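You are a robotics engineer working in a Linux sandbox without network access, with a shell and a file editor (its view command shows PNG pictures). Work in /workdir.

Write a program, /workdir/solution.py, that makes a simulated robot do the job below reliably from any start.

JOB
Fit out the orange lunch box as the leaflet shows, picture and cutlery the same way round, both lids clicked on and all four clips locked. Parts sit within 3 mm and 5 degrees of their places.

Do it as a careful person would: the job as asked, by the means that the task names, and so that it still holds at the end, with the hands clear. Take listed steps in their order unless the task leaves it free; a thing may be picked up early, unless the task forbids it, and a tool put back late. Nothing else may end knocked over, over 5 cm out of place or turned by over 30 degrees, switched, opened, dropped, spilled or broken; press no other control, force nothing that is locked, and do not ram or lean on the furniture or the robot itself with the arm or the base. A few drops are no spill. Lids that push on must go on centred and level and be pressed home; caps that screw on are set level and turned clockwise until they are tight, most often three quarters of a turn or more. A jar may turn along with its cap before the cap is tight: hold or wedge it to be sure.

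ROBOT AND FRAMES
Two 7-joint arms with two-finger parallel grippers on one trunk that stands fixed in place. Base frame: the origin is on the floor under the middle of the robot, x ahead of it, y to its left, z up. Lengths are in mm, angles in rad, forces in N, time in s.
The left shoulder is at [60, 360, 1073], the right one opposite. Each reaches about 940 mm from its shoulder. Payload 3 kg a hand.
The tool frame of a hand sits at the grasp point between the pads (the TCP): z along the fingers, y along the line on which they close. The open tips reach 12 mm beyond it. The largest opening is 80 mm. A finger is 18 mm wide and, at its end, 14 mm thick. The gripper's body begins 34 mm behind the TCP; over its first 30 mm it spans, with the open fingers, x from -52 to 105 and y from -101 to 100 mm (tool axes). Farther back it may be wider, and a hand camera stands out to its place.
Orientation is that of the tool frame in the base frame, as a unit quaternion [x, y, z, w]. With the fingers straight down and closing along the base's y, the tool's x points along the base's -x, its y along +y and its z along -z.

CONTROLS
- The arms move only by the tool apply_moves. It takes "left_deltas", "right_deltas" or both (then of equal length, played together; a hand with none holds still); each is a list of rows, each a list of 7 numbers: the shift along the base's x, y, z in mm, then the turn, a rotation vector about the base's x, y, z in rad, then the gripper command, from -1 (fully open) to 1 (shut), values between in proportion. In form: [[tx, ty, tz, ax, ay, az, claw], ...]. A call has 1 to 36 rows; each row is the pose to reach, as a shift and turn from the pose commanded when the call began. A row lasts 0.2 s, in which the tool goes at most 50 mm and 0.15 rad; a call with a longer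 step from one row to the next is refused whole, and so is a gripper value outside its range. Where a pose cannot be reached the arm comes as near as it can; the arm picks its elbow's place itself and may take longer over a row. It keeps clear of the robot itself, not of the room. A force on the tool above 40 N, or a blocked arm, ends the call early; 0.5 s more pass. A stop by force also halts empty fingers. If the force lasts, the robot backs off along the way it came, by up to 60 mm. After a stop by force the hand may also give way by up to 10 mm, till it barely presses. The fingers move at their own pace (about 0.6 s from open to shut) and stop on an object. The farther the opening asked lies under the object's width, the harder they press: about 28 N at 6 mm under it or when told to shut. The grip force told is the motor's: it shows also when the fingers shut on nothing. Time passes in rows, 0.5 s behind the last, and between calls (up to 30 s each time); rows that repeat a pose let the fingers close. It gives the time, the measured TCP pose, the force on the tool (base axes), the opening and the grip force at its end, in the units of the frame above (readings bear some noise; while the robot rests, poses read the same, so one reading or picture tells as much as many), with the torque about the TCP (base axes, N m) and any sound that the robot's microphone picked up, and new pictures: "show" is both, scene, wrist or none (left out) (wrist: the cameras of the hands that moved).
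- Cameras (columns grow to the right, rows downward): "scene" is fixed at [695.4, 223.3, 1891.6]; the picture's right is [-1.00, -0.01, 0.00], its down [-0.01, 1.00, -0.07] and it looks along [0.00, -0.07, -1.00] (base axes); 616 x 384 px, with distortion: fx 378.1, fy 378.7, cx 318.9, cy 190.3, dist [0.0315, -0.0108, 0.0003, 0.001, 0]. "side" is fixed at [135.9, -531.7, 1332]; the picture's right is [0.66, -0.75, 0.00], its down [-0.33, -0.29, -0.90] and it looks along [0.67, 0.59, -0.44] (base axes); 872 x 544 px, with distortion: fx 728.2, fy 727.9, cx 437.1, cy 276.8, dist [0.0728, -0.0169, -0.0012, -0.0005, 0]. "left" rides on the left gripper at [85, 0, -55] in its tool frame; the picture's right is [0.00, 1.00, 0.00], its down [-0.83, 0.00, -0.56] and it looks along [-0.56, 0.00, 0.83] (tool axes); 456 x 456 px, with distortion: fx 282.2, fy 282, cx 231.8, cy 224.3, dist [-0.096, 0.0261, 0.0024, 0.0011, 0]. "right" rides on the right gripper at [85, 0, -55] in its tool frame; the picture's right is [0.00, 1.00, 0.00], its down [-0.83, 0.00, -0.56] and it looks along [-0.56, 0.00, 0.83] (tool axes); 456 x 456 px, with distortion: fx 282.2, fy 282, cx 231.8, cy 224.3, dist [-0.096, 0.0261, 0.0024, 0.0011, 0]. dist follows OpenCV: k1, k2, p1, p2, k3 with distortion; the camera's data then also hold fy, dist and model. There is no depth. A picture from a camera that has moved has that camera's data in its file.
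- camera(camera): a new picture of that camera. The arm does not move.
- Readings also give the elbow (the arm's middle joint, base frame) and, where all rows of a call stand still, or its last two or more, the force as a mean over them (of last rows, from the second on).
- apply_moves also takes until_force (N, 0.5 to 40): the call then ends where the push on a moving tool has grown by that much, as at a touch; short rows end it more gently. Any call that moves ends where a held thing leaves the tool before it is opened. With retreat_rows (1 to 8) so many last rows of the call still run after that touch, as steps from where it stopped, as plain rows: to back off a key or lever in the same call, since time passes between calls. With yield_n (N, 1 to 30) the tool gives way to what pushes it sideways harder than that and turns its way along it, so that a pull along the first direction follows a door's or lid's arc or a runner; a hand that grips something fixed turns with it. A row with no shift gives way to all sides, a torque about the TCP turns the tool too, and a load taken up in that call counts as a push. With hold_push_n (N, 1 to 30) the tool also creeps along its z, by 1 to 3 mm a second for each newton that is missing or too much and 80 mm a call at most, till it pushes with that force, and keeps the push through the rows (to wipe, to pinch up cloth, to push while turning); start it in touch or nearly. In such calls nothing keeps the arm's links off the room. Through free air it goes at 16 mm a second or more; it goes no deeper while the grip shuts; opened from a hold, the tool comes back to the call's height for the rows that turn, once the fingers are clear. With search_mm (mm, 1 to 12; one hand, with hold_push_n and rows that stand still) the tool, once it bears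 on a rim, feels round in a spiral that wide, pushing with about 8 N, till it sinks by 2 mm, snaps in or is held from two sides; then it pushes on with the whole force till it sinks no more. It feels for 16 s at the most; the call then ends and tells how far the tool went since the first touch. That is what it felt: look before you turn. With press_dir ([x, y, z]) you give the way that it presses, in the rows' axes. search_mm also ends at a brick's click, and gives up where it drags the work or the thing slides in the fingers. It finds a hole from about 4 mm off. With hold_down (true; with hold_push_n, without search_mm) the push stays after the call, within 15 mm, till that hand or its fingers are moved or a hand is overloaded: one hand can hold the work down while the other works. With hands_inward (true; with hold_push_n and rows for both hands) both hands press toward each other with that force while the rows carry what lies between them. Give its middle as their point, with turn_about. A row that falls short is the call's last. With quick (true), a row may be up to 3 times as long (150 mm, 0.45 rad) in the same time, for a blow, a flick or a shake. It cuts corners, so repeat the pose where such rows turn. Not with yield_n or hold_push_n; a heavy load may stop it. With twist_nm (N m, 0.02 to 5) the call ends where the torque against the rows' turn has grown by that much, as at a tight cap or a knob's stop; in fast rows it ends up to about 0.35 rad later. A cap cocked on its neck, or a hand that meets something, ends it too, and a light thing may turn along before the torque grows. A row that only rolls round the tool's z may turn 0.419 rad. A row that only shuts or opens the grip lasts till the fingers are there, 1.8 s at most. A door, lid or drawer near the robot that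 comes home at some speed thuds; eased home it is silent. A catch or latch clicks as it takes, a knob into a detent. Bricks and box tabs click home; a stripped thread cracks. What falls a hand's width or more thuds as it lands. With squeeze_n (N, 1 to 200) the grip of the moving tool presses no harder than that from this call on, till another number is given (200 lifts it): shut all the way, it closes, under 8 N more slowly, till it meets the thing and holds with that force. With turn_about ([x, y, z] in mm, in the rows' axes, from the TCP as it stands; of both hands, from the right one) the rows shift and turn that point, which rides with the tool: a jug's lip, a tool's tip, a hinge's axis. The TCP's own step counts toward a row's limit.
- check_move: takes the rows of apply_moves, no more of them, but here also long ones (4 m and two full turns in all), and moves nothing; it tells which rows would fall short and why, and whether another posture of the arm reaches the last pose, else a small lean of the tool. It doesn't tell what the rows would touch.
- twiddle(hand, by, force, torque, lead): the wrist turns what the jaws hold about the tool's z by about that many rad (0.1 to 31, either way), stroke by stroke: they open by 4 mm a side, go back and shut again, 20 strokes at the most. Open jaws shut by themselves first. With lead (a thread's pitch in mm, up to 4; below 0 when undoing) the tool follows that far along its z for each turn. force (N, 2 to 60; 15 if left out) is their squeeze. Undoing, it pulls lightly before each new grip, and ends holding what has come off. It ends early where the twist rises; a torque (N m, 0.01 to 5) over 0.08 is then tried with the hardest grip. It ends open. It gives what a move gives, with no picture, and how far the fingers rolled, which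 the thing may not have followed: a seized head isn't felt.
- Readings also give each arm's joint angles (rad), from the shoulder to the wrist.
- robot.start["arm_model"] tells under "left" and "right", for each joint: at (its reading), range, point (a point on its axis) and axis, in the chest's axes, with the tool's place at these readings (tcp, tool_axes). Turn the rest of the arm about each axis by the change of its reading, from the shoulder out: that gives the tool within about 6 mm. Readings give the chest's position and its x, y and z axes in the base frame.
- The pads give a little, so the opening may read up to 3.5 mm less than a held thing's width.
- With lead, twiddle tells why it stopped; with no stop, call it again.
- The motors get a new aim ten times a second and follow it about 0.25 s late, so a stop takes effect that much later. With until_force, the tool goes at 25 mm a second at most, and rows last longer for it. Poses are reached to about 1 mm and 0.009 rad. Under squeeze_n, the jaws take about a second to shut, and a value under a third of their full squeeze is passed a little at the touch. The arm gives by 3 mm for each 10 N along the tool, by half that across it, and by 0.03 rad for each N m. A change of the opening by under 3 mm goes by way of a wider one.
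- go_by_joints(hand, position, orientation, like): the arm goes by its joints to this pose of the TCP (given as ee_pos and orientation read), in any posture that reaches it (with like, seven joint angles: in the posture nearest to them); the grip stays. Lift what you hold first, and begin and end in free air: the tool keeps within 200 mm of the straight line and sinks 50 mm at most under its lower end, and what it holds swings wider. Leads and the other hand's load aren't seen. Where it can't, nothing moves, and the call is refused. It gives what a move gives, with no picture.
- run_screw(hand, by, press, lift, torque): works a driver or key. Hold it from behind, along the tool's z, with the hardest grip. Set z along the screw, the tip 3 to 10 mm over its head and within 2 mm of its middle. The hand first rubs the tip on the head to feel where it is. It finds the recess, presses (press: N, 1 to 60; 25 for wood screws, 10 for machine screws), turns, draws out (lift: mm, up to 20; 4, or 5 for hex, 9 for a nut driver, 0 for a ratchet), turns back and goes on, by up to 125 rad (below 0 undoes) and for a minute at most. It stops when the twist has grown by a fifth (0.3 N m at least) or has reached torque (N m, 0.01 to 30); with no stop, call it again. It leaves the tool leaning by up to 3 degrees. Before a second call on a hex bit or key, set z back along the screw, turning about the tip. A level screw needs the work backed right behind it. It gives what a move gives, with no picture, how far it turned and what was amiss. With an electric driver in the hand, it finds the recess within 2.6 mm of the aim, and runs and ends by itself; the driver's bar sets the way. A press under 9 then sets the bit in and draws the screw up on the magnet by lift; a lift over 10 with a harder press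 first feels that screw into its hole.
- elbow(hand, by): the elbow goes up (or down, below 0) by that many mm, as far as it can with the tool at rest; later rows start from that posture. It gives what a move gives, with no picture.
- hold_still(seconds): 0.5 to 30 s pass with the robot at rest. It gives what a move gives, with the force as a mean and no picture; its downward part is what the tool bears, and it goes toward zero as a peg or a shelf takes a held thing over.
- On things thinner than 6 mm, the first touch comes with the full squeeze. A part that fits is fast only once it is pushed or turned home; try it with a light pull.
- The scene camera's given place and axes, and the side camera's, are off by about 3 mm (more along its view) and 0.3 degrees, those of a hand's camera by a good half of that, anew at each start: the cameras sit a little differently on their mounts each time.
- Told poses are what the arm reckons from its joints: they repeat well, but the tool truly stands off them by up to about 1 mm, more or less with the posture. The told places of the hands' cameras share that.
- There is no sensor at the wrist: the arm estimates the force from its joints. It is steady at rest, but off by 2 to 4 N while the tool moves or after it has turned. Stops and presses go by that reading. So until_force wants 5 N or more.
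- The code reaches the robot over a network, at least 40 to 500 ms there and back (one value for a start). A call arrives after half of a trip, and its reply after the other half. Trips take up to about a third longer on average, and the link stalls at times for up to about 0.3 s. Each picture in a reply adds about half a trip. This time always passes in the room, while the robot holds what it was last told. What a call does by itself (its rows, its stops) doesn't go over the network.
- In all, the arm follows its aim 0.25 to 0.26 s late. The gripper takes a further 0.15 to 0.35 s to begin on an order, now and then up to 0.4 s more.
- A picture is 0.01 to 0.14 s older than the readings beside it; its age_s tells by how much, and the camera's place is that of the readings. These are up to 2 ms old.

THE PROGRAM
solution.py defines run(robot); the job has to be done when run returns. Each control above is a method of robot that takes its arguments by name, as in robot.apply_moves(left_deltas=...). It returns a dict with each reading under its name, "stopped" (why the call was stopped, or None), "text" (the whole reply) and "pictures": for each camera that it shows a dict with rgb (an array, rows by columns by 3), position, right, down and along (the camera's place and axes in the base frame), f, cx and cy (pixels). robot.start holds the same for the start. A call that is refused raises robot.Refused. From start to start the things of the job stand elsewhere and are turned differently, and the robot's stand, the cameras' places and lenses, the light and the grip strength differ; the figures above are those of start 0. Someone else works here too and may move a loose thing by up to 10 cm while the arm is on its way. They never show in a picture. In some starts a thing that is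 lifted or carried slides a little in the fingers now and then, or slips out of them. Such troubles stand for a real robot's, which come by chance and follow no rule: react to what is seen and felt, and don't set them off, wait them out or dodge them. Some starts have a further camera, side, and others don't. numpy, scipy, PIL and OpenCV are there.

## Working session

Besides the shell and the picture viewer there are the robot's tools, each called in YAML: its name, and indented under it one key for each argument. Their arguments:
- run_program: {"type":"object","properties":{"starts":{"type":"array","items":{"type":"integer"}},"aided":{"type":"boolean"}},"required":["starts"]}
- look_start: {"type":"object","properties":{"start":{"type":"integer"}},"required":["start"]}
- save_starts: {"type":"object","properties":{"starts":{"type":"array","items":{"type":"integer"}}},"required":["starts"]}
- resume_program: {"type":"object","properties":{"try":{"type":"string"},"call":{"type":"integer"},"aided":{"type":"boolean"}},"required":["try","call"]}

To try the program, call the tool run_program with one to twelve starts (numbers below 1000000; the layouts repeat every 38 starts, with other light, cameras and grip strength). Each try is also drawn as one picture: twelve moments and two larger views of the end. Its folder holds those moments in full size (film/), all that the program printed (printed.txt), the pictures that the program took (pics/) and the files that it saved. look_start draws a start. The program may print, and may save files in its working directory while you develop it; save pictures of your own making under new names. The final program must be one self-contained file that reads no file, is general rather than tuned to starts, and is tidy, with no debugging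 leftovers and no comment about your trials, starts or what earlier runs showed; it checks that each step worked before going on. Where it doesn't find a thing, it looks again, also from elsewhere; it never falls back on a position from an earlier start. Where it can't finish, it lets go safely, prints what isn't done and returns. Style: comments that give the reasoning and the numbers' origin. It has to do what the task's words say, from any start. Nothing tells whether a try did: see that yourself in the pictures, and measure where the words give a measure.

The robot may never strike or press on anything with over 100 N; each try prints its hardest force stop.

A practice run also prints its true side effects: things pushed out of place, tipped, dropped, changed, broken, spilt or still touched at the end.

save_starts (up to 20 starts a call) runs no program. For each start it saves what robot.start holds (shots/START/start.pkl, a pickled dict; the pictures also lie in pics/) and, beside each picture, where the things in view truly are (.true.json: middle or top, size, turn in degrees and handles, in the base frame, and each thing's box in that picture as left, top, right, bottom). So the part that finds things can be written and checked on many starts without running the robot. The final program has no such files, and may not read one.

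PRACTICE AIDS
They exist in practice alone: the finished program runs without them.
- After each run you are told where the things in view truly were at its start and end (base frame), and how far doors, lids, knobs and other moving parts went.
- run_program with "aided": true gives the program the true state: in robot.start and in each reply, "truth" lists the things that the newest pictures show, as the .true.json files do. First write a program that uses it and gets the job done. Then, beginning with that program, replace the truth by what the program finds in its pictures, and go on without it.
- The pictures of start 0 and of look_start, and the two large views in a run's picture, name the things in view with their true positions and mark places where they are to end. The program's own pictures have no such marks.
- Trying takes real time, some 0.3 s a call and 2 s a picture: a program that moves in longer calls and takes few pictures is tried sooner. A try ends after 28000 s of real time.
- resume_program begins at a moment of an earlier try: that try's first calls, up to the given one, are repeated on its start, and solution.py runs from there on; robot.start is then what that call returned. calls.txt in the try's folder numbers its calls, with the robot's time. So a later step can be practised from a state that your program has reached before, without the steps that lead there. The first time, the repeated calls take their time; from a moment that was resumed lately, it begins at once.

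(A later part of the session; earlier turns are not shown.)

```bash
cd /workdir/dev && wc -l *.py && cat head.py p0_geo.py dbg.py p1_parts.py build.py
```

```text
     6 build.py
    60 bundle.py
    35 collect.py
    34 dbg.py
     9 ed.py
    12 exp.py
    12 exp0.py
    40 geo.py
     2 head.py
    37 kin.py
    67 ld.py
    21 leaf.py
    52 lib0.py
    96 mock.py
    18 mock0.py
    16 mont.py
    83 p0_geo.py
   203 p1_parts.py
   208 p2_vis.py
   172 p3_arm.py
   144 p4_bench.py
   529 p5_job.py
    15 pad.py
    18 pad2.py
    23 t.py
     7 tr.py
    13 why.py
  1932 total
"""Fit out the orange lunch box as its leaflet shows."""

import itertools
import re
from collections import Counter
from dataclasses import dataclass, replace

import cv2
import numpy as np
from scipy.ndimage import gaussian_filter1d
from scipy.spatial.transform import Rotation


class Trouble(Exception):
    """A step did not go as planned; the caller looks again and retries."""


# ------------------------------------------------------------------ geometry
# Poses are 4 x 4 matrices. Lengths are in mm and angles in degrees.

def pose(x=0.0, y=0.0, z=0.0, yaw=0.0, pitch=0.0, roll=0.0):
    result = np.eye(4)
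    result[:3, :3] = Rotation.from_euler("ZYX", [yaw, pitch, roll], degrees=True).as_matrix()
    result[:3, 3] = x, y, z
    return result


def from_vector(vector):
    """The pose for a shift and a rotation vector."""
    result = np.eye(4)
    result[:3, :3] = Rotation.from_rotvec(np.radians(vector[3:])).as_matrix()
    result[:3, 3] = vector[:3]
    return result


def to_vector(frame):
    return np.r_[frame[:3, 3], np.degrees(Rotation.from_matrix(frame[:3, :3]).as_rotvec())]


def relative(frame, other):
    """The pose of other as seen from frame."""
    return np.linalg.solve(frame, other)


def apart(a, b):
    """Distance and angle between two poses."""
    vector = to_vector(relative(a, b))
    return np.linalg.norm(vector[:3]), np.linalg.norm(vector[3:])


def placed(frame, points):
    return np.asarray(points, float) @ frame[:3, :3].T + frame[:3, 3]


def raised(frame, by):
    return pose(z=by) @ frame


def lean(frame):
    """Angle of a frame's z axis from the upright."""
    return np.degrees(np.arccos(np.clip(frame[2, 2], -1, 1)))


def yaw_of(frame):
    return np.degrees(np.arctan2(frame[1, 0] - frame[0, 1], frame[0, 0] + frame[1, 1]))


def tilt_of(frame):
    """The level rotation vector that is left of an orientation without its yaw."""
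    return to_vector(frame @ pose(yaw=-yaw_of(frame)))[3:5]


def wrapped(angle, period=360):
    return (angle + period / 2) % period - period / 2


DOWN = pose(pitch=180)


def hand(x=0.0, y=0.0, z=0.0, yaw=0.0, pitch=0.0, roll=0.0):
    """A tool pose with the fingers down. At yaw 0 they close along y, with the
    camera on the -x side; pitch then swings the tips away from the camera."""
    return pose(x, y, z, yaw, -pitch, roll) @ DOWN


import pickle
LOG=open('log.txt','w'); ORIGIN=np.zeros(3)
np.set_printoptions(suppress=True,precision=1,linewidth=200)
def log(*a): print(*a,file=LOG,flush=True)
def trace(arm,target):
    L=arm.reply;h=arm.name
    known=('left_','right_','chest','t:','pictures')
    extra=[l[:150] for l in L['text'].split('\n') if not l.startswith(known) and 'joints allow' not in l and 'so far' not in l and not l.endswith('can: row 1')]
    y,t=yaw_of(arm.pose@DOWN),tilt_of(arm.pose@DOWN); w=arm.wrist(arm.pose)-arm.shoulder; e=np.array(L[h+"_elbow"])-arm.shoulder; dev=(w[0]*e[1]-w[1]*e[0])/np.hypot(*w[:2])
    log('   ',L['t'],h[0],arm.pose[:3,3]-ORIGIN,'e%d'%dev,'yaw %.1f'%y,t,'err',(arm.pose-target)[:3,3],'F',*L[h+'_ft_force'],'w',L[h+'_grip_width'],L[h+'_gripper_force'],*extra)
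SHOTS=[]
def shot(arm,r):
    SHOTS.append((arm.name,arm.pose,arm.width,list(arm.camera_errors),ORIGIN.copy())); pickle.dump(SHOTS,open('shots.pkl','wb'))
    T=r.get('truth') or []; T=T['things'] if isinstance(T,dict) else T
    keep={'lunch box divider':'div','pickle tub':'tub','pickle tub lid':'tlid','small fork':'fork','small spoon':'spoon','balloon lunch box lid':'lid','orange lunch box':'box'}
    log('  LOOK',len(SHOTS)-1,*['| %s %d %d %d y%d t%d'%(keep[t['name']],*t['centre'],t['yaw']+90,t.get('tilt',0)) for t in T if t['name'] in keep])
DROPS={}
def hook(job):
    """Practice only: let go of a part somewhere on its way, to try out the recovery."""
    if not DROPS: return
    rng=np.random.default_rng(int(abs(sum(job.robot.start['pictures']['scene']['position']))*1000))
    todo={n for n,p in DROPS.items() if rng.random()<p and n!='tries'}; log('DROPS',todo)
    full=job.to_do; last=max([i for i,p in enumerate(PARTS) if p.name in todo],default=0)
    job.to_do=lambda: [s for s in full() if s in PARTS[:last+1]]
    globals()['TRIES']=DROPS.get('tries',4)
    for arm in job.arms:
        def cruise(route,step,arm=arm,real=arm.cruise):
            h=job.held
            if h and h.part.name in todo:
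                todo.remove(h.part.name); rows=arm.path([arm.aim,*route],10)
                real([rows[rng.integers(len(rows))]],step)
                arm.fingers(h.grip.enter); arm.fingers(h.grip.hold); raise Trouble('TEST DROP')
            real(route,step)
        arm.cruise=cruise
# --------------------------------------------------------------------- parts
# Each part's frame has its origin in the middle of its underside and, once the
# part is in place, the box's axes: x across the box, y toward the cutlery end.
# Sizes are measured on the parts; places come from the leaflet's drawings.

def ring(half_x, half_y, radius, z):
    """Points round a level rectangle with rounded corners."""
    angles = np.radians([quarter + a for quarter in range(0, 360, 90) for a in np.linspace(0.1, 89.9, 7)])
    ways = np.c_[np.cos(angles), np.sin(angles)]
    return np.c_[np.sign(ways) * [half_x - radius, half_y - radius] + ways * radius, np.full(len(ways), z)]


def solid(*sections, y=0.0):
    """A convex body, as the points of its level sections."""
    return np.vstack([ring(*section) for section in sections]) + [0, y, 0]


def block(x, y, z, frame=np.eye(4)):
    """A cuboid with these spans, as the pose of its middle and its half sizes."""
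    spans = np.array([x, y, z], float)
    return frame @ pose(*spans.mean(axis=1)), np.ptp(spans, axis=1) / 2


def corners(cuboid):
    frame, half = cuboid
    return placed(frame, half * list(itertools.product((-1, 1), repeat=3)))


def both_ways(x, y, z):
    return [block(x, y, z), block(x, y, z, pose(yaw=180))]


@dataclass(eq=False, repr=False)
class Grip:
    tool: np.ndarray     # the tool's pose in the part's frame
    width: float         # what the opening reads when the part is held
    enter: float         # the opening on the way in
    leave: float         # the opening to let go
    hold: float = 0.0    # the opening asked for while holding
    butt: float = 0.0    # the fingers come down this far off and then slide up against the part
    cost: float = 0.0
    hang: np.ndarray = None   # the part's pose in the tool frame once it is lifted

    def __post_init__(self):
        if self.hang is None:
            self.hang = np.linalg.inv(self.tool)

    def empty(self, width):
        """Whether the fingers have gone as far as they were told."""
        return abs(width - self.hold) < min(2, abs(self.width - self.hold) / 2)

    def sound(self, width):
        return abs(width - self.width) < 2 and not self.empty(width)


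@dataclass(eq=False, repr=False)
class Part:
    name: str
    colour: str
    solids: list                # what the cameras see of it
    blocks: list                # what the hands must avoid
    symmetric: bool = True      # whether half a turn makes no difference
    goal: np.ndarray = None     # its place in the box
    holder: tuple = None        # the work board's support for it, if it has one
    entry: float = 0.0          # from this height over its place it may touch something
    guided: float = 1.8         # from this height down it drops home by itself
    grips: tuple = ()           # grips that fit into the box
    spare_grips: tuple = ()     # grips that only serve to bring it nearer
    sharp: object = None        # (points, eye) -> which points of its outline to trust
    marks: tuple = ()           # coloured spots that tell which way round it lies

    @property
    def sides(self):
        return np.ptp(np.vstack(self.solids), axis=0)

    def turns(self, frame):
        return [frame, frame @ pose(yaw=180)] if self.symmetric else [frame]


SLANTS = range(-50, 51, 10)   # a slanted hand reaches up to 90 mm farther than an upright one


def outside_grips(length, width, heights):
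    """Grips across a small part. The higher ones keep the tips off a step beside it."""
    return tuple(
        Grip(pose(yaw=yaw) @ hand(x=shift, z=z + 0.02 * abs(pitch), pitch=pitch), size - 1,
             min(size + 14, 80), min(size + 8, 80),
             cost=abs(pitch) / 15 + abs(shift) / 10 + (size == length) + (z - heights[0]) / 2)
        for size, yaws, shifts in ((width, (0, 180), (0, 10, -10, 20, -20)), (length, (90, -90), (0, 9, -9)))
        for yaw in yaws for shift in shifts for pitch in SLANTS for z in heights)


def wall_grips(length, width, z):
    """Pinches on a tub's wall. If the hand leans outward too, the tub tips up as the fingers shut."""
    walls = [pose(yaw=yaw) @ pose(shift, size / 2, z)
             for size, yaws, shifts in ((width, (0, 180), (0, 14, -14)), (length, (90, -90), [0]))
             for yaw in yaws for shift in shifts]
    tools = [(hand(yaw=yaw, pitch=pitch), abs(pitch) / 15) for yaw in (0, 180) for pitch in SLANTS]
    return tuple(
        Grip(wall @ pose(roll=-out) @ tool, 1.5, 22, 14, cost=3 + cost + out / 8,
             hang=np.linalg.inv(wall @ pose(roll=-4) @ tool))   # the wall itself leans by 4 degrees
        for wall in walls for tool, cost in tools for out in (4, 12, 20))


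BOX = Part(
    "orange box", "orange", symmetric=False, goal=pose(),
    sharp=lambda points, eye: points[:, 2] < 45,   # the flange; highlights blur the rim above it
    solids=[solid((62.4, 101.3, 29.5, 42.3), (62.4, 101.3, 29.5, 44.2), (56.3, 95.3, 23.4, 50)),
            solid((49, 88, 17, 0), (56, 95, 23, 42))],
    blocks=[block((-50, 50), (-89, 89), (0, 3)),
            *both_ways((53.8, 62.5), (-95, 95), (25, 50)), *both_ways((49, 54), (-89, 89), (0, 25)),
            *both_ways((-56, 56), (92.8, 101.5), (25, 50)), *both_ways((-50, 50), (88, 93), (0, 25))])
CRADLES = [block((x - 9, x + 9), (y - 2, y + 2), (3, 20)) for x in (-20, 20) for y in (8, 31.5, 72.5)]
BOX.blocks += CRADLES

# In the shade the divider's faces are as grey as the board; its top edge is always bright.
DIVIDER = Part(
    "divider", "white", goal=pose(0, -18, 3), holder=(-5, -160, 0), entry=40, guided=15,
    solids=[solid((48.7, 1.4, 0.1, 43.7))],
    sharp=lambda points, eye: points[:, 0] * np.sign(eye[0]) < 47.4,   # the near end runs on down the end face
    blocks=[block((-51, 51), (-1.5, 1.5), (0, 44))],
    grips=tuple(Grip(hand(z=39, yaw=yaw, pitch=pitch), 2.2, 20, 14, cost=abs(pitch) / 8)
                for yaw in (0, 180) for pitch in (0, 8, -8, 16, -16)))

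# The box leaves no room for a finger beside the tub, so the fingers spread inside it.
TUB = Part(
    "tub", "green", goal=pose(0, -54, 3), entry=52, guided=6,
    solids=[solid((36.6, 25.6, 12.4, 31.7), (34.4, 23.4, 10.4, 0))],
    blocks=[block((-36.5, 36.5), (-19, 19), (0, 32)), block((-30, 30), (-25.5, 25.5), (0, 32))],
    grips=tuple(Grip(hand(z=31, yaw=yaw), width, width - 12, width - 10, hold=width + 8, cost=cost)
                for yaw, width, cost in ((0, 18.2, 0), (180, 18.2, 0), (90, 40.8, 1), (-90, 40.8, 1))),
    spare_grips=outside_grips(73, 51, [28]) + wall_grips(72, 50, 28))

# Held by its ends and by its top 4 mm only: the fingers thicken upward, and any
# deeper they would wedge inside the box's rim, which is 107.6 wide.
TUB_LID = Part(
    "tub lid", "yellow", goal=pose(0, -54, 32.6), entry=20,
    solids=[solid((37.8, 26.8, 13.8, 3.5), (37.8, 26.8, 13.8, 11.3))],
    blocks=[block((-38, 38), (-20, 20), (3, 12)), block((-31, 31), (-27, 27), (3, 12))],
    grips=tuple(Grip(hand(z=20.5, yaw=yaw), 75, 80, 80, cost=4) for yaw in (90, -90)),
    spare_grips=outside_grips(76, 54, [15, 17, 19]), marks=(("yellow", (0, 0, 11.5)),))

# Between the two cradles, and shallow, so that the fingers' flare stays over the rim.
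# The higher grip is for a piece that lies flat on the board.
HANDLE_GRIPS = tuple(Grip(hand(y=16, z=z, yaw=yaw), 8.8, 18, 12.5, cost=cost)
                     for z, cost in ((10, 0), (13, 2)) for yaw in (90, -90))
HANDLE = solid((5, 30, 1.5, 3), y=15)   # its top; the sides are in the shade until it is lifted
CUTLERY_BLOCKS = [block((-5, 5), (-15, 45), (0, 4)), block((-12, 12), (-45, -15), (0, 5))]

FORK = Part(
    "fork", "blue", symmetric=False, goal=pose(-20, 36, 20), holder=(-80, -285, 12), entry=14, guided=3,
    sharp=lambda points, eye: points[:, 1] > -40,   # the tines fade out before they end
    solids=[HANDLE, np.array([[side * x, y, 2] for side in (1, -1) for x, y in ((5, -12), (10.5, -21.3), (9.6, -45))])],
    blocks=CUTLERY_BLOCKS, grips=HANDLE_GRIPS)

SPOON = Part(
    "spoon", "white", symmetric=False, goal=pose(20, 36, 20), holder=(-38, -285, 12), entry=14, guided=3,
    solids=[HANDLE, ring(1, 1, 1, 5) * [12.2, 16.3, 1] + [0, -29, 0]],
    blocks=CUTLERY_BLOCKS, grips=HANDLE_GRIPS)

# The lid is too wide for the jaws, so they take an end clip by its two ends. The
# fingers' sides butt against the lid's skirt, or the hinge would fold; it droops
# by 3 degrees. What the cameras follow is the picture inside the red frame.
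LID = Part(
    "box lid", "not red", symmetric=False, goal=pose(0, 0, 46), holder=(-10, 250, 25), entry=18,
    solids=[solid((53.1, 92.1, 20, 8.4))],
    blocks=[block((-63, 63), (-102, 102), (0, 10)),
            *both_ways((63, 86), (-53, 53), (4, 17)), *both_ways((-27, 27), (102, 125), (4, 17))],
    grips=tuple(Grip(pose(yaw=yaw) @ hand(y=111, z=10.5, yaw=-90), 54.2, 62, 64, butt=3,
                     hang=relative(hand(y=111, z=10.5, yaw=-90, pitch=3), pose(yaw=yaw))) for yaw in (0, 180)),
    marks=(("green", (17, -26, 8.4)), ("red", (21.5, 61, 8.4))))

# The clips' hinges on the lid, each with its x pointing outward, in the leaflet's order.
CLIPS = {name: pose(yaw=yaw) @ pose(out, 0, 7.5) for name, yaw, out in (
    ("near clip", 180, 64.5), ("far clip", 0, 64.5), ("right clip", -90, 103.5), ("left clip", 90, 103.5))}
OPEN_CLIP = [[(x, y, 1 + 0.36 * x) for x in (10, 14) for y in range(-20, 21, 5)]]   # it rises by 20 degrees
CLIP_LIP = 6   # a shut clip's lip stands this far outside its hinge

# In the box the parts' sides mirror its orange; only their tops stand out.
SEEN_IN_BOX = {TUB: replace(TUB, sharp=lambda points, eye: points[:, 2] > 28),
               TUB_LID: replace(TUB_LID, colour="light", solids=[solid((37.6, 26.6, 13.6, 11.5))])}
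SEEN_IN_HAND = {part: replace(part, solids=[solid((5, 30, 1.5, 0), (5, 30, 1.5, 3.6), y=15), part.solids[1]])
                for part in (FORK, SPOON)} | {TUB: SEEN_IN_BOX[TUB]}

LIDS = TUB_LID, LID
CONTENTS = DIVIDER, TUB, TUB_LID, FORK, SPOON
PARTS = *CONTENTS, LID   # in the leaflet's order

# The workplace, from the box's spot on the work board.
FURNITURE = [
    block((-127, 700), (-1500, 1500), (-200, -9)),              # bench
    block((-125, 85), (-380, 380), (-100, 0)),                  # work board
    block((-25, 15), (-168, -152), (0, 10)),                    # the divider's stand
    *(block((-90, -28), (y - 2, y + 2), (0, top))               # cutlery rests
      for y, top in ((-248.5, 18), (-289.5, 18), (-313, 12))),
    block((-55, 35), (170, 330), (0, 30)),                      # the lid's block
    block((-6, 200), (-202, 230), (0, 315), pose(98, 0, -9, pitch=30)),   # leaflet, with 6 mm to spare
    block((-86, 300), (-1300, -554), (-9, 1200)),               # shelf rack, with 6 mm to spare
    block((185, 700), (-1500, -345), (-9, 15)),                 # flat things behind the board
    block((235, 700), (-345, 1500), (-9, 15)),
    block((300, 700), (-1500, 1500), (-9, 300))]                # tall things along the wall


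import sys
d='/workdir/dev/'; final='final' in sys.argv
s=open(d+'head.py').read()+open(d+'p0_geo.py').read()+('' if final else open(d+'dbg.py').read())+''.join(open(d+f+'.py').read() for f in('p1_parts','p2_vis','p3_arm','p4_bench','p5_job'))
if len(sys.argv)>1 and not final: s=s.replace('DROPS={}','DROPS='+sys.argv[1])
if final: s=''.join(l for l in s.splitlines(True) if '#DBG' not in l)
open('/workdir/solution.py','w').write(s); print(len(s.splitlines()),'lines')
```

```bash
cd /workdir/dev && cat p2_vis.py
```

```text
# -------------------------------------------------------------------- vision

CAMERA_AT = np.array([85.0, 0.0, -55.0])   # a hand camera's nominal place in the tool frame

# Per colour: the hue, how far it may stray, and the least saturation. The bench
# and the wooden rests share the box's hue, but stay under its saturation.
COLOURS = {"red": (3, 14, 0.35), "orange": (29, 16, 0.55), "yellow": (54, 14, 0.45),
           "green": (115, 40, 0.25), "blue": (214, 20, 0.3)}


def ramp(value, low, high):
    return np.clip((value - low) / (high - low), 0, 1)


def sample(image, pixels):
    """The image's values at an array of pixels, rows by columns by 2."""
    return cv2.remap(image, pixels.astype(np.float32), None, cv2.INTER_LINEAR, borderMode=cv2.BORDER_REPLICATE)


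def finger_solids(width):
    """The fingers in the tool frame: pads 18 wide and 14 thick, on arms that flare outward."""
    def section(z, half_x, inner, outer):
        return [[x, width / 2 + y, z] for x in (-half_x, half_x) for y in (inner, outer)]
    pad = section(12, 9, 0, 14) + section(-4.5, 9, 0, 17)
    root = section(-4.5, 9, 8, 17) + section(-24, 10, 12, 26) + section(-34, 10, 10, 27)
    return [np.array(piece) * [1, side, 1] for piece in (pad, root) for side in (1, -1)]


PALM = corners(block((-17, 17), (-100, 100), (-36, -34)))   # the face of the gripper's body


class View:
    """A picture freed of lens distortion, with its camera's pose."""

    def __init__(self, picture, eye=None):
        height, width = picture["rgb"].shape[:2]
        lens = np.array([[picture["f"], 0, picture["cx"]],
                         [0, picture.get("fy", picture["f"]), picture["cy"]], [0, 0, 1]])
        border = 20   # room for what the lens has drawn inward
        self.focal, self.centre = lens.diagonal()[:2], lens[:2, 2] + border
        source, _ = cv2.initUndistortRectifyMap(
            lens, np.array(picture.get("dist", [0] * 5), float), None,
            lens + [[0, 0, border], [0, 0, border], [0, 0, 0]],
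            (width + 2 * border, height + 2 * border), cv2.CV_32FC2)
        self.rgb = sample(np.asarray(picture["rgb"], np.float32) / 255, source)
        self.hidden = ((source < 2) | (source > [width - 3, height - 3])).any(axis=2).astype(np.uint8)
        self.eye = np.array(picture["position"] if eye is None else eye, float)
        self.axes = np.array([picture["right"], picture["down"], picture["along"]], float)
        self.scores = {}

    def project(self, points):
        local = (points - self.eye) @ self.axes.T
        return local[..., :2] / np.maximum(local[..., 2:], 5) * self.focal + self.centre

    def on_level(self, pixel, z):
        """The point at height z that a pixel shows."""
        ray = np.r_[(pixel - self.centre) / self.focal, 1] @ self.axes
        return self.eye + ray * (z - self.eye[2]) / min(ray[2], -0.05)

    def scale(self, point):
        """Pixels per mm at a point."""
        return self.focal[0] / max((point - self.eye) @ self.axes[2], 30)

    def cover(self, solids, frame, grow=0):
        """The mask of the pixels that these bodies would fill."""
        mask = np.zeros_like(self.hidden)
        for points in solids:
            hull = cv2.convexHull(np.int32(np.round(self.project(placed(frame, points)))))
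            cv2.fillConvexPoly(mask, hull, 1)
            if grow:
                cv2.polylines(mask, [hull], True, 1, 2 * grow)
        return mask

    def score(self, colour):
        """An image that falls by about 1 from a part of this colour to what lies behind it."""
        if colour not in self.scores:
            smooth = cv2.GaussianBlur(self.rgb, (0, 0), 0.7)
            if colour in ("white", "light"):   # only a ratio holds in any light: half as bright again
                score = np.log((smooth.min(axis=2) if colour == "white" else smooth[..., 1]) + 0.05) / np.log(1.5)
            elif colour.startswith("not "):
                score = 1 - self.score(colour[4:])
            else:
                hue, saturation, value = cv2.split(cv2.cvtColor(smooth, cv2.COLOR_RGB2HSV))
                middle, stray, least = COLOURS[colour]
                score = (ramp(np.abs(wrapped(hue - middle)), stray + 4, stray - 4)
                         * ramp(saturation, least - 0.1, least + 0.1) * ramp(value, 0.05, 0.12))
            self.scores[colour] = score.astype(np.float32)
        return self.scores[colour]

    def along(self, starts, ends):
        """Points about 2 px apart along these lines, with the lines' normals in the picture."""
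        way = self.project(ends) - self.project(starts)
        length = np.linalg.norm(way, axis=1) + 1e-9
        run = np.r_[0, np.cumsum(np.minimum(length, 600))]
        share, line = np.modf(np.interp(np.arange(1, run[-1], 2), run, np.arange(len(run))))
        line = line.astype(int)
        normals = way[:, ::-1] * [1, -1] / length[:, None]
        return starts[line] + share[:, None] * (ends - starts)[line], normals[line]

    def outline(self, part, frame):
        """Points on a part's silhouette, with its outward normals."""
        hulls = []
        for points in part.solids:
            points = placed(frame, points)
            hulls.append(points[cv2.convexHull(np.float32(self.project(points)), returnPoints=False)[:, 0]])
        points, normals = self.along(np.vstack(hulls), np.vstack([np.roll(h, -1, axis=0) for h in hulls]))
        keep = sample(self.cover(part.solids, frame), (self.project(points) + 2.5 * normals)[None])[0] == 0
        if part.sharp:
            keep &= part.sharp(*(placed(np.linalg.inv(frame), p) for p in (points, self.eye)))
        return points[keep], normals[keep]

    def edges(self, colour, pixels, normals, reach, hidden):
        """How far along each normal the colour ends, whether it does, and whether that can be seen."""
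        steps = np.arange(-reach - 2.5, reach + 2.6, 0.5)
        probes = pixels[:, None] + steps[:, None] * normals[:, None]
        score = sample(self.score(colour), probes)
        blocked = cv2.dilate(sample(hidden, probes), np.ones((1, 11)))[:, 5:-5] > 0
        # The score says which edge is the part's; the raw colours say more exactly where it lies.
        fall = np.clip(np.maximum(score[:, :-10], score[:, 2:-8]) - score[:, 10:], 0, 1) * ~blocked
        slope = np.linalg.norm(gaussian_filter1d(sample(self.rgb, probes), 1.6, axis=1, order=1), axis=2)
        peak = (slope[:, 5:-5] >= slope[:, 4:-6]) & (slope[:, 5:-5] > slope[:, 6:-4])
        merit = peak * fall * np.sqrt(slope[:, 5:-5]) * (1 - 0.4 * (steps[5:-5] / reach) ** 2)
        rows, best = np.arange(len(pixels)), merit.argmax(axis=1)
        before, at, after = (slope[rows, best + k] for k in (4, 5, 6))
        fine = np.clip((after - before) / np.maximum(2 * at - before - after, 1e-9), -1, 1) / 4
        seen = ~blocked[:, blocked.shape[1] // 2]
        found = seen & (fall * peak > 0.25)[rows, best] & (at > 0.008)   # twice the grain's slope
        return steps[best + 5] + fine, found, seen

    def align(self, colour, outline, guess, doubt, hidden):
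        """Move a model until its edges lie on the picture's (Gauss-Newton, robust weights).

        doubt: how far the guess may be off along and about the model's x, y and z.
        Gives the pose, the share of the visible edges that match, and the share that is visible."""
        change, doubt = np.zeros(6), np.array(doubt, float)
        first = np.clip(2 * np.r_[doubt[:2], doubt[2] / 2].max() * self.scale(guess[:3, 3]), 4, 24)
        for reach in np.r_[np.geomspace(first, 3, 8).round(), 3]:
            frame = guess @ from_vector(change)
            points, normals = outline(frame)
            pixels = self.project(points)
            offset, found, seen = self.edges(colour, pixels, normals, reach, hidden)
            if found.sum() < 12:
                return guess, 0.0, seen.mean()
            local = placed(np.linalg.inv(frame), points)
            rates = np.stack([((self.project(placed(guess @ from_vector(change + nudge), local)) - pixels)
                               * normals).sum(axis=1) / 0.01 for nudge in np.eye(6) * 0.01], axis=1)
            step = np.zeros(6)
            for width in (reach, reach / 2, reach / 4):
                # Neighbouring edge points err alike: all together count as 12 readings of 0.35 px.
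                weight = found / (1 + ((offset - rates @ step) / width) ** 2) ** 2 * 100 / found.sum()
                step = np.linalg.solve(rates.T * weight @ rates + np.diag(doubt ** -2),
                                       rates.T * weight @ offset - change / doubt ** 2)
            change += step
        matched = found * np.exp(-((offset - rates @ step) / 2) ** 2)
        self.last = pixels, normals, offset, found, seen, matched > .6  #DBG
        return guess @ from_vector(change), matched.sum() / seen.sum(), seen.mean()

    def fit(self, part, guess, doubt, hidden=0):
        return self.align(part.colour, lambda frame: self.outline(part, frame), guess, doubt, self.hidden | hidden)

    def shows_marks(self, part, frame):
        return all(sample(self.score(colour), self.project(placed(frame, [[point]])))[0, 0] > 0.3
                   for colour, point in part.marks)

    def blobs(self, colour):
        """Outlines of the patches of a colour; for white, at several levels of brightness."""
        score = self.score(colour)
        levels = np.arange(np.percentile(score, 25), score.max(), 0.4) if colour == "white" else [0.5]
        for level in levels:
            mask = np.uint8((score > level) & (self.hidden == 0))
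            for contour in cv2.findContours(mask, cv2.RETR_LIST, cv2.CHAIN_APPROX_SIMPLE)[0]:
                if cv2.contourArea(contour, oriented=True) < -40:   # holes run the other way round
                    yield contour

    def guesses(self, part, contour, level, attitude):
        """Poses that lay the part's silhouette over a patch, each with the share of overlap."""
        def middle(mask):
            moments = cv2.moments(mask, True)
            return np.array([moments["m10"], moments["m01"]]) / max(moments["m00"], 1)

        patch = cv2.drawContours(np.zeros_like(self.hidden), [contour], 0, 1, -1)
        points = placed(attitude, np.vstack(part.solids))
        height = level + np.ptp(points[:, 2]) / 2
        spot = self.on_level(middle(patch), height)
        for yaw in range(0, 180 if part.symmetric and lean(attitude) < 1 else 360, 10):
            frame = pose(*spot, yaw) @ pose(*-points.mean(axis=0)) @ attitude
            frame = pose(*spot - self.on_level(middle(self.cover(part.solids, frame)), height)) @ frame
            mask = self.cover(part.solids, frame) & ~self.hidden
            if self.shows_marks(part, frame):
                yield cv2.countNonZero(mask & patch) / cv2.countNonZero(mask | patch), frame

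    def roughness(self, blocks, frame):
        """How much edge there is where these blocks would be seen."""
        grey = cv2.GaussianBlur(self.rgb.mean(axis=2), (0, 0), 1)
        return np.hypot(*np.gradient(grey))[self.cover(map(corners, blocks), frame, 2) > 0].mean()

    def camera_error(self, tool, width):
        """How far a hand camera sits off its nominal place, from where it sees the
        borders between the dark pads and the light fingers; None if they don't show."""
        y, top = width / 2 + 9.3, -4.1
        starts = [[9, y, top + 13], [7, y, top], [9, -y, top + 1.5], [-7, -y, top]]
        ends = [[9, y, top + 1.5], [-7, y, top], [9, -y, top + 13], [7, -y, top]]
        fingers, match, _ = self.align(
            "not white", lambda frame: self.along(placed(frame, starts), placed(frame, ends)),
            tool, (3, 3, 3, 0.01, 0.01, 0.01), self.hidden)
        return -relative(tool, fingers)[:3, 3] if match > 0.85 else None
```

```bash
cd /workdir/dev && cat p3_arm.py p4_bench.py
```

```text
# ---------------------------------------------------------------------- arms

ROW_TURN = 7.0        # a row may turn 0.15 rad (8.6 degrees)
CALL_ROWS = 36        # the most that a call takes
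TOUCH = 6             # N; the force reading is off by up to 4 N on the move
TIPS = 12             # the fingertips reach this far beyond the TCP
WRIST_BACK, WRIST_ASIDE = 207, 88   # the wrist from the TCP, read off the arm model
WRIST_RANGE = 250, 700              # from the shoulder; the elbow's stop is at 707
TWIST_RANGE = 150                   # the last joint goes 164 degrees each way


def batches(items, size):
    return [items[first:first + size] for first in range(0, len(items), size)]


def grid(xs, ys, zs, radius=0):
    return [(*point, radius) for point in itertools.product(xs, ys, zs)]


# The hand behind the fingers, as balls (x, y, z, radius) in the tool frame.
HAND_BALLS = np.array(
    grid((-8, 8), np.linspace(-90, 90, 13), [-44], 10)             # gripper body
    + grid([0], np.linspace(-72, 72, 7), (-64, -90), 29)
    + grid([-42], np.linspace(-36, 36, 5), (-55, -80), 10)         # sensor box
    + grid([90], (-28, 0, 28), [-70], 22) + grid([55], [0], [-100], 15)   # camera and its stalk
    + grid([0], [0], (-140, -200, -260), 55))                      # last link


class Arm:
    """One arm: its readings, its straight moves and its hand camera."""

    def __init__(self, robot, name, heard):
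        self.robot, self.name, self.heard = robot, name, heard
        self.side = 1 if name == "left" else -1
        self.reply = robot.start
        self.shoulder = (np.array(robot.start["arm_model"][name]["point"][0])
                         @ np.array(robot.start["chest axes"]) + robot.start["chest position"])
        self.rest = hand(*self.shoulder + [320, 90 * self.side, -70])
        self.aim, self.readings = self.pose, 1
        self.opening = 80.0
        self.camera_errors = []

    @property
    def pose(self):
        result = pose(*self.reply[self.name + "_ee_pos"])
        result[:3, :3] = Rotation.from_quat(self.reply[self.name + "_orientation"]).as_matrix()
        return result

    @property
    def width(self):
        return self.reply[self.name + "_grip_width"]

    def wrist(self, tool):
        toward = placed(np.linalg.inv(tool), self.shoulder)[:2]
        return placed(tool, [*toward * WRIST_ASIDE / np.linalg.norm(toward), -WRIST_BACK])

    def stretch(self, tool):
        return np.linalg.norm(self.wrist(tool) - self.shoulder)

    def elbow_drift(self):
        """How far the elbow stands beside the upright plane through shoulder and wrist."""
        (x, y, _), (ex, ey, _) = [self.wrist(self.pose), self.reply[self.name + "_elbow"]] - self.shoulder
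        return abs(x * ey - y * ex) / np.hypot(x, y)

    def twist(self, tool):
        """The tool's yaw, as that at the last joint's mid-range and the turn away from it."""
        dx, dy, _ = tool[:3, 3] - self.shoulder
        middle = np.degrees(np.arctan2(dy, dx)) - 45 * self.side
        return middle, wrapped(yaw_of(tool @ DOWN) - middle)

    def reaches(self, tool, slack=0):
        return (WRIST_RANGE[0] - slack < self.stretch(tool) < WRIST_RANGE[1] + slack
                and abs(self.twist(tool)[1]) < TWIST_RANGE + slack)

    def balls(self, tool, opening):
        """Fingers, hand and forearm as balls in the base frame."""
        fingers = np.vstack([np.r_[piece, (piece[4:] + piece[:-4]) / 2] for piece in finger_solids(opening)])
        wrist = self.wrist(tool)
        forearm = np.linspace(wrist, (wrist + self.shoulder) / 2 + [0, 0, 100], 5)
        return np.vstack([np.c_[placed(tool, fingers), np.zeros(len(fingers))],
                          np.c_[placed(tool, HAND_BALLS[:, :3]), HAND_BALLS[:, 3]],
                          np.c_[forearm, np.linspace(70, 130, 5)]])   # 60 thick, and room for the elbow's drift

    def path(self, poses, step):
        """Row poses along straight lines; the yaw goes the way round that the last joint allows."""
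        marks = [np.r_[p[:3, 3], tilt_of(p @ DOWN), sum(self.twist(p))] for p in poses]
        rows = []
        for a, b in zip(marks, marks[1:]):
            count = max(np.linalg.norm((b - a)[:3]) / step, np.linalg.norm((b - a)[3:]) / ROW_TURN)
            for mark in np.linspace(a, b, int(count) + 2)[1:]:
                rows.append(from_vector(np.r_[mark[:5], 0]) @ hand(yaw=mark[5]))
        return rows

    def deltas(self, rows):
        back, claw = np.linalg.inv(self.aim), 1 - self.opening / 40
        return {self.name + "_deltas": [
            np.r_[(row - self.aim)[:3, 3], np.radians(to_vector(row @ back)[3:]), claw].tolist() for row in rows]}

    def play(self, rows, **options):
        """Send rows; tells why the robot stopped early, if it did."""
        moves = max(apart(self.aim, rows[-1])) > 0.01
        self.reply = self.robot.apply_moves(**self.deltas(rows), **options)
        for line in re.findall(r"heard:(.*)", self.reply["text"]):
            self.heard += re.findall(r"snap|pop|click", line)
        trace(self, rows[-1])  #DBG
        # Rows count from the commanded pose, which is not told. Each move ends some
        # 0.4 mm off it, differently each time, so it is estimated as a running mean.
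        if self.reply["stopped"] or (not options and max(apart(self.pose, rows[-1])) > 3):
            self.aim, self.readings = self.pose, 0
        elif options:   # feeling its way, the arm may be giving under a push
            self.aim = rows[-1]
        elif moves:
            self.readings = min(self.readings + 1, 6)
            self.aim = rows[-1] @ from_vector(to_vector(relative(rows[-1], self.pose)) / self.readings)
        return self.reply["stopped"]

    def follow(self, rows):
        stopped = self.play(rows)
        if stopped or max(apart(self.pose, rows[-1])) > 6:
            raise Trouble(f"the {self.name} arm did not get there: {stopped or 'out of reach'}")

    def move(self, *targets, step=45):
        for rows in batches(self.path([self.aim, *targets], step), CALL_ROWS):
            self.follow(rows)

    def cruise(self, route, step):
        """A long move. The elbow drifts sideways by up to 5 mm a row, toward the
        room and the joints' stops, so it is raised again on the way."""
        for rows in batches(self.path([self.aim, *route], step), 6):
            self.follow(rows)
            for _ in range(2):   # a call brings it back by about 35 mm
                if self.elbow_drift() > 30:
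                    self.reply, self.readings = self.robot.elbow(hand=self.name, by=100), 0
                    trace(self, self.aim)  #DBG

    def feel(self, target, beyond=0.0, force=TOUCH):
        """Go slowly to a pose and on by so much, until something is touched; tells whether it was.

        A stop acts 0.25 s late, so the last stretch goes at 5 mm/s: that adds only about 4 N."""
        way = (target - self.aim)[:3, 3]
        way /= max(np.linalg.norm(way), 1e-6)
        near = pose(*-way * min(4, apart(self.aim, target)[0])) @ target
        rows = self.path([self.aim, near], 3) + self.path([near, pose(*way * beyond) @ target], 1)
        return any(self.play(call, until_force=force) for call in batches(rows, CALL_ROWS))

    def settle(self, target):
        """Go to a pose, and again until the move's chance error comes out under 0.4 mm."""
        for _ in range(5):
            self.move(raised(target, 1), target)
            if np.hypot(*(self.pose - target)[:2, 3]) < 0.4:
                return

    def fingers(self, opening):
        self.opening = opening
        self.play([self.aim])

    def view(self, picture):
        """The hand camera sits 1 to 3 mm off its nominal place; the fingers show by how much."""
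        view = View(picture, placed(self.pose, CAMERA_AT))
        if self.width > 79 and (error := view.camera_error(self.pose, 80)) is not None:
            self.camera_errors.append(error)
        if self.camera_errors:
            view.eye = placed(self.pose, CAMERA_AT + np.median(self.camera_errors, axis=0))
        view.hidden |= view.cover([PALM, *finger_solids(self.width)], self.pose, 2)
        return view

    def look(self):
        reply = self.robot.camera(camera=self.name)
        shot(self, reply)  #DBG
        return self.view(reply["pictures"][self.name])


# --------------------------------------------------------------------- bench

MATCH = 0.65   # a part counts as seen when this share of its visible outline lies on edges


class Bench:
    """What is where, as last seen."""

    def __init__(self, frame):
        self.frame = frame   # the box's spot on the work board
        self.where = {}

    def blocks(self, without):
        return [(self.where[part] @ frame, half)
                for part in self.where if part is not without for frame, half in part.blocks]

    def clearance(self, without=None):
        """A function that tells how far some balls keep from everything known."""
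        blocks = self.blocks(without) + [(self.frame @ frame, half) for frame, half in FURNITURE]
        into = np.linalg.inv([frame for frame, _ in blocks])
        halves = np.array([half for _, half in blocks])

        def gap(balls):
            over = np.abs(into[:, :3, :3] @ balls[:, :3].T + into[:, :3, 3:]) - halves[:, :, None]
            return (np.linalg.norm(np.maximum(over, 0), axis=1) + np.minimum(over.max(axis=1), 0) - balls[:, 3]).min()
        return gap

    def in_box(self, point):
        x, y, _ = placed(np.linalg.inv(self.where.get(BOX, self.frame)), point)
        return abs(x) < 60 and abs(y) < 100

    def holds(self, part):
        return part in self.where and self.in_box(self.where[part][:3, 3])

    def level(self, part, point):
        """The height of the part's underside if it lies flat at this point."""
        x, y, _ = placed(np.linalg.inv(self.frame), point)
        if part is BOX:
            height = 0
        elif self.in_box(point):
            height = part.goal[2, 3]
        elif part.holder and np.hypot(x - part.holder[0], y - part.holder[1]) < 30:
            height = part.holder[2]
        else:
            height = 0 if x < 85 and abs(y) < 380 else -9
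        return self.frame[2, 3] + height

    def plausible(self, part, point):
        """Whether the point lies in the work area; the leaflet's pictures and the clutter behind don't."""
        x, y, z = placed(np.linalg.inv(self.frame), point)
        if part is BOX:
            return abs(x) < 300 and abs(z) < 80
        return -140 < x < (100 if -200 < y < 230 else 230) and abs(y) < 570 and -30 < z < 80

    def occluders(self, view, part, frame):
        """The mask of the other parts' blocks that stand between the camera and this part."""
        points, front = placed(frame, np.vstack(part.solids)), []
        for middle, half in self.blocks(part):
            local = placed(np.linalg.inv(middle), np.r_[[view.eye], points])
            outside = np.c_[local - half, -local - half]
            if outside[0, outside[1:].min(axis=0).argmax()] < 0:
                front.append(corners((middle, half)))
        return view.cover(front, np.eye(4), 2)

    def fit(self, view, part, guess, doubt):
        model = SEEN_IN_BOX.get(part, part) if self.in_box(guess[:3, 3]) else part
        return view.fit(model, guess, doubt, self.occluders(view, part, guess))

    def resting(self, view, part, guess):
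        """The part's pose near a guess and how well it matches. One picture tells height
        and tilt poorly, so the part is taken to lie flat unless that fits clearly worse."""
        tilts = np.where(part.sides[1::-1] > 40, 10, 1)   # a narrow part's roll doesn't show
        free, free_match, seen = self.fit(view, part, guess, (4, 4, 8, *tilts, 5))
        level = pose(*free[:2, 3], self.level(part, free[:3, 3]), yaw_of(free))
        flat, match, _ = self.fit(view, part, level, (3, 3, 0.6, 0.1, 0.1, 3))
        flat = pose(*flat[:2, 3], level[2, 3], yaw_of(flat))
        log('  measure', part.name, 'free %.2f flat %.2f seen %.2f' % (free_match, match, seen), to_vector(relative(self.frame, flat)), 'free-flat', to_vector(relative(flat, free)))  #DBG
        if seen < 0.3 or not view.shows_marks(part, free):
            return guess, 0.0
        margin = 0.1 if self.in_box(flat[:3, 3]) else 0.05   # the box's glow blurs the edges
        alike = match > free_match - margin or max(apart(flat, free)) < 2
        strayed = match > 0.8 and lean(free) > 20   # so much tilt would have spoilt the flat fit
        return (flat, match) if alike or strayed else (free, free_match)

    def measure(self, view, part, guess):
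        """The same, with more starts for a slender part: slid along itself, it still matches fairly well."""
        best = self.resting(view, part, guess)
        if part.sides[:2].max() > 3 * part.sides[:2].min():
            for shift in (8, -8, 16, -16, 24, -24):
                if 0.5 < best[1] < 0.9:
                    slid = guess @ pose(*shift * (part.sides == part.sides.max()))
                    best = max(best, self.resting(view, part, slid), key=lambda result: result[1])
        return best

    def find(self, view, part):
        """Search the whole picture for a part; gives its pose or None."""
        sides = np.sort(part.sides)
        guesses = []
        for contour in view.blobs(part.colour):
            middle, size, _ = cv2.minAreaRect(contour)
            spot = view.on_level(np.array(middle), self.frame[2, 3] + 15)
            short, long = np.sort(size) / view.scale(spot)
            # Under 55 px a shape can't be told from its look-alikes.
            if (self.plausible(part, spot) and max(size) > 55
                    and 0.55 < long / sides[2] < 1.7 and short < 1.6 * np.hypot(*sides[:2])):
                guesses += view.guesses(part, contour, self.level(part, spot), np.eye(4))
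        best, best_match = None, MATCH + 0.1
        for overlap, guess in sorted(guesses, key=lambda entry: -entry[0])[:5]:
            if overlap > 0.5:
                frame, match = self.measure(view, part, self.fit(view, part, guess, (8, 8, 8, 4, 4, 6))[0])
                if match > best_match and self.plausible(part, frame[:3, 3]):
                    best, best_match = frame, match
        return best

    def update(self, view, part):
        """Look for a part where it was, then in the whole picture; forget its place if it isn't there."""
        before = self.where.get(part)
        frame, match = (None, 0) if before is None else self.measure(view, part, before)
        if match < MATCH:
            frame = self.find(view, part)
        if frame is None:
            if part is not BOX:
                self.where.pop(part, None)
            return False
        self.shift(part, frame)
        return True

    def confirm(self, view, part):
        """Touch up a well-known pose from a picture that shows only some of the part."""
        before = self.where[part]
        frame, match, seen = self.fit(view, part, before, (1, 1, 0.4, 0.1, 0.1, 0.7))
        log('  confirm', part.name, '%.2f seen %.2f' % (match, seen), to_vector(relative(before, frame)))  #DBG
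        if match > MATCH:
            self.shift(part, pose(*frame[:2, 3], before[2, 3], yaw_of(frame)))
        return match > MATCH

    def shift(self, part, frame):
        """Note a part's new pose; what is in the box goes along with it."""
        if part is BOX and BOX in self.where:
            motion = frame @ np.linalg.inv(self.where[BOX])
            self.where.update({other: motion @ at for other, at in self.where.items() if self.in_box(at[:3, 3])})
        self.where[part] = frame
```

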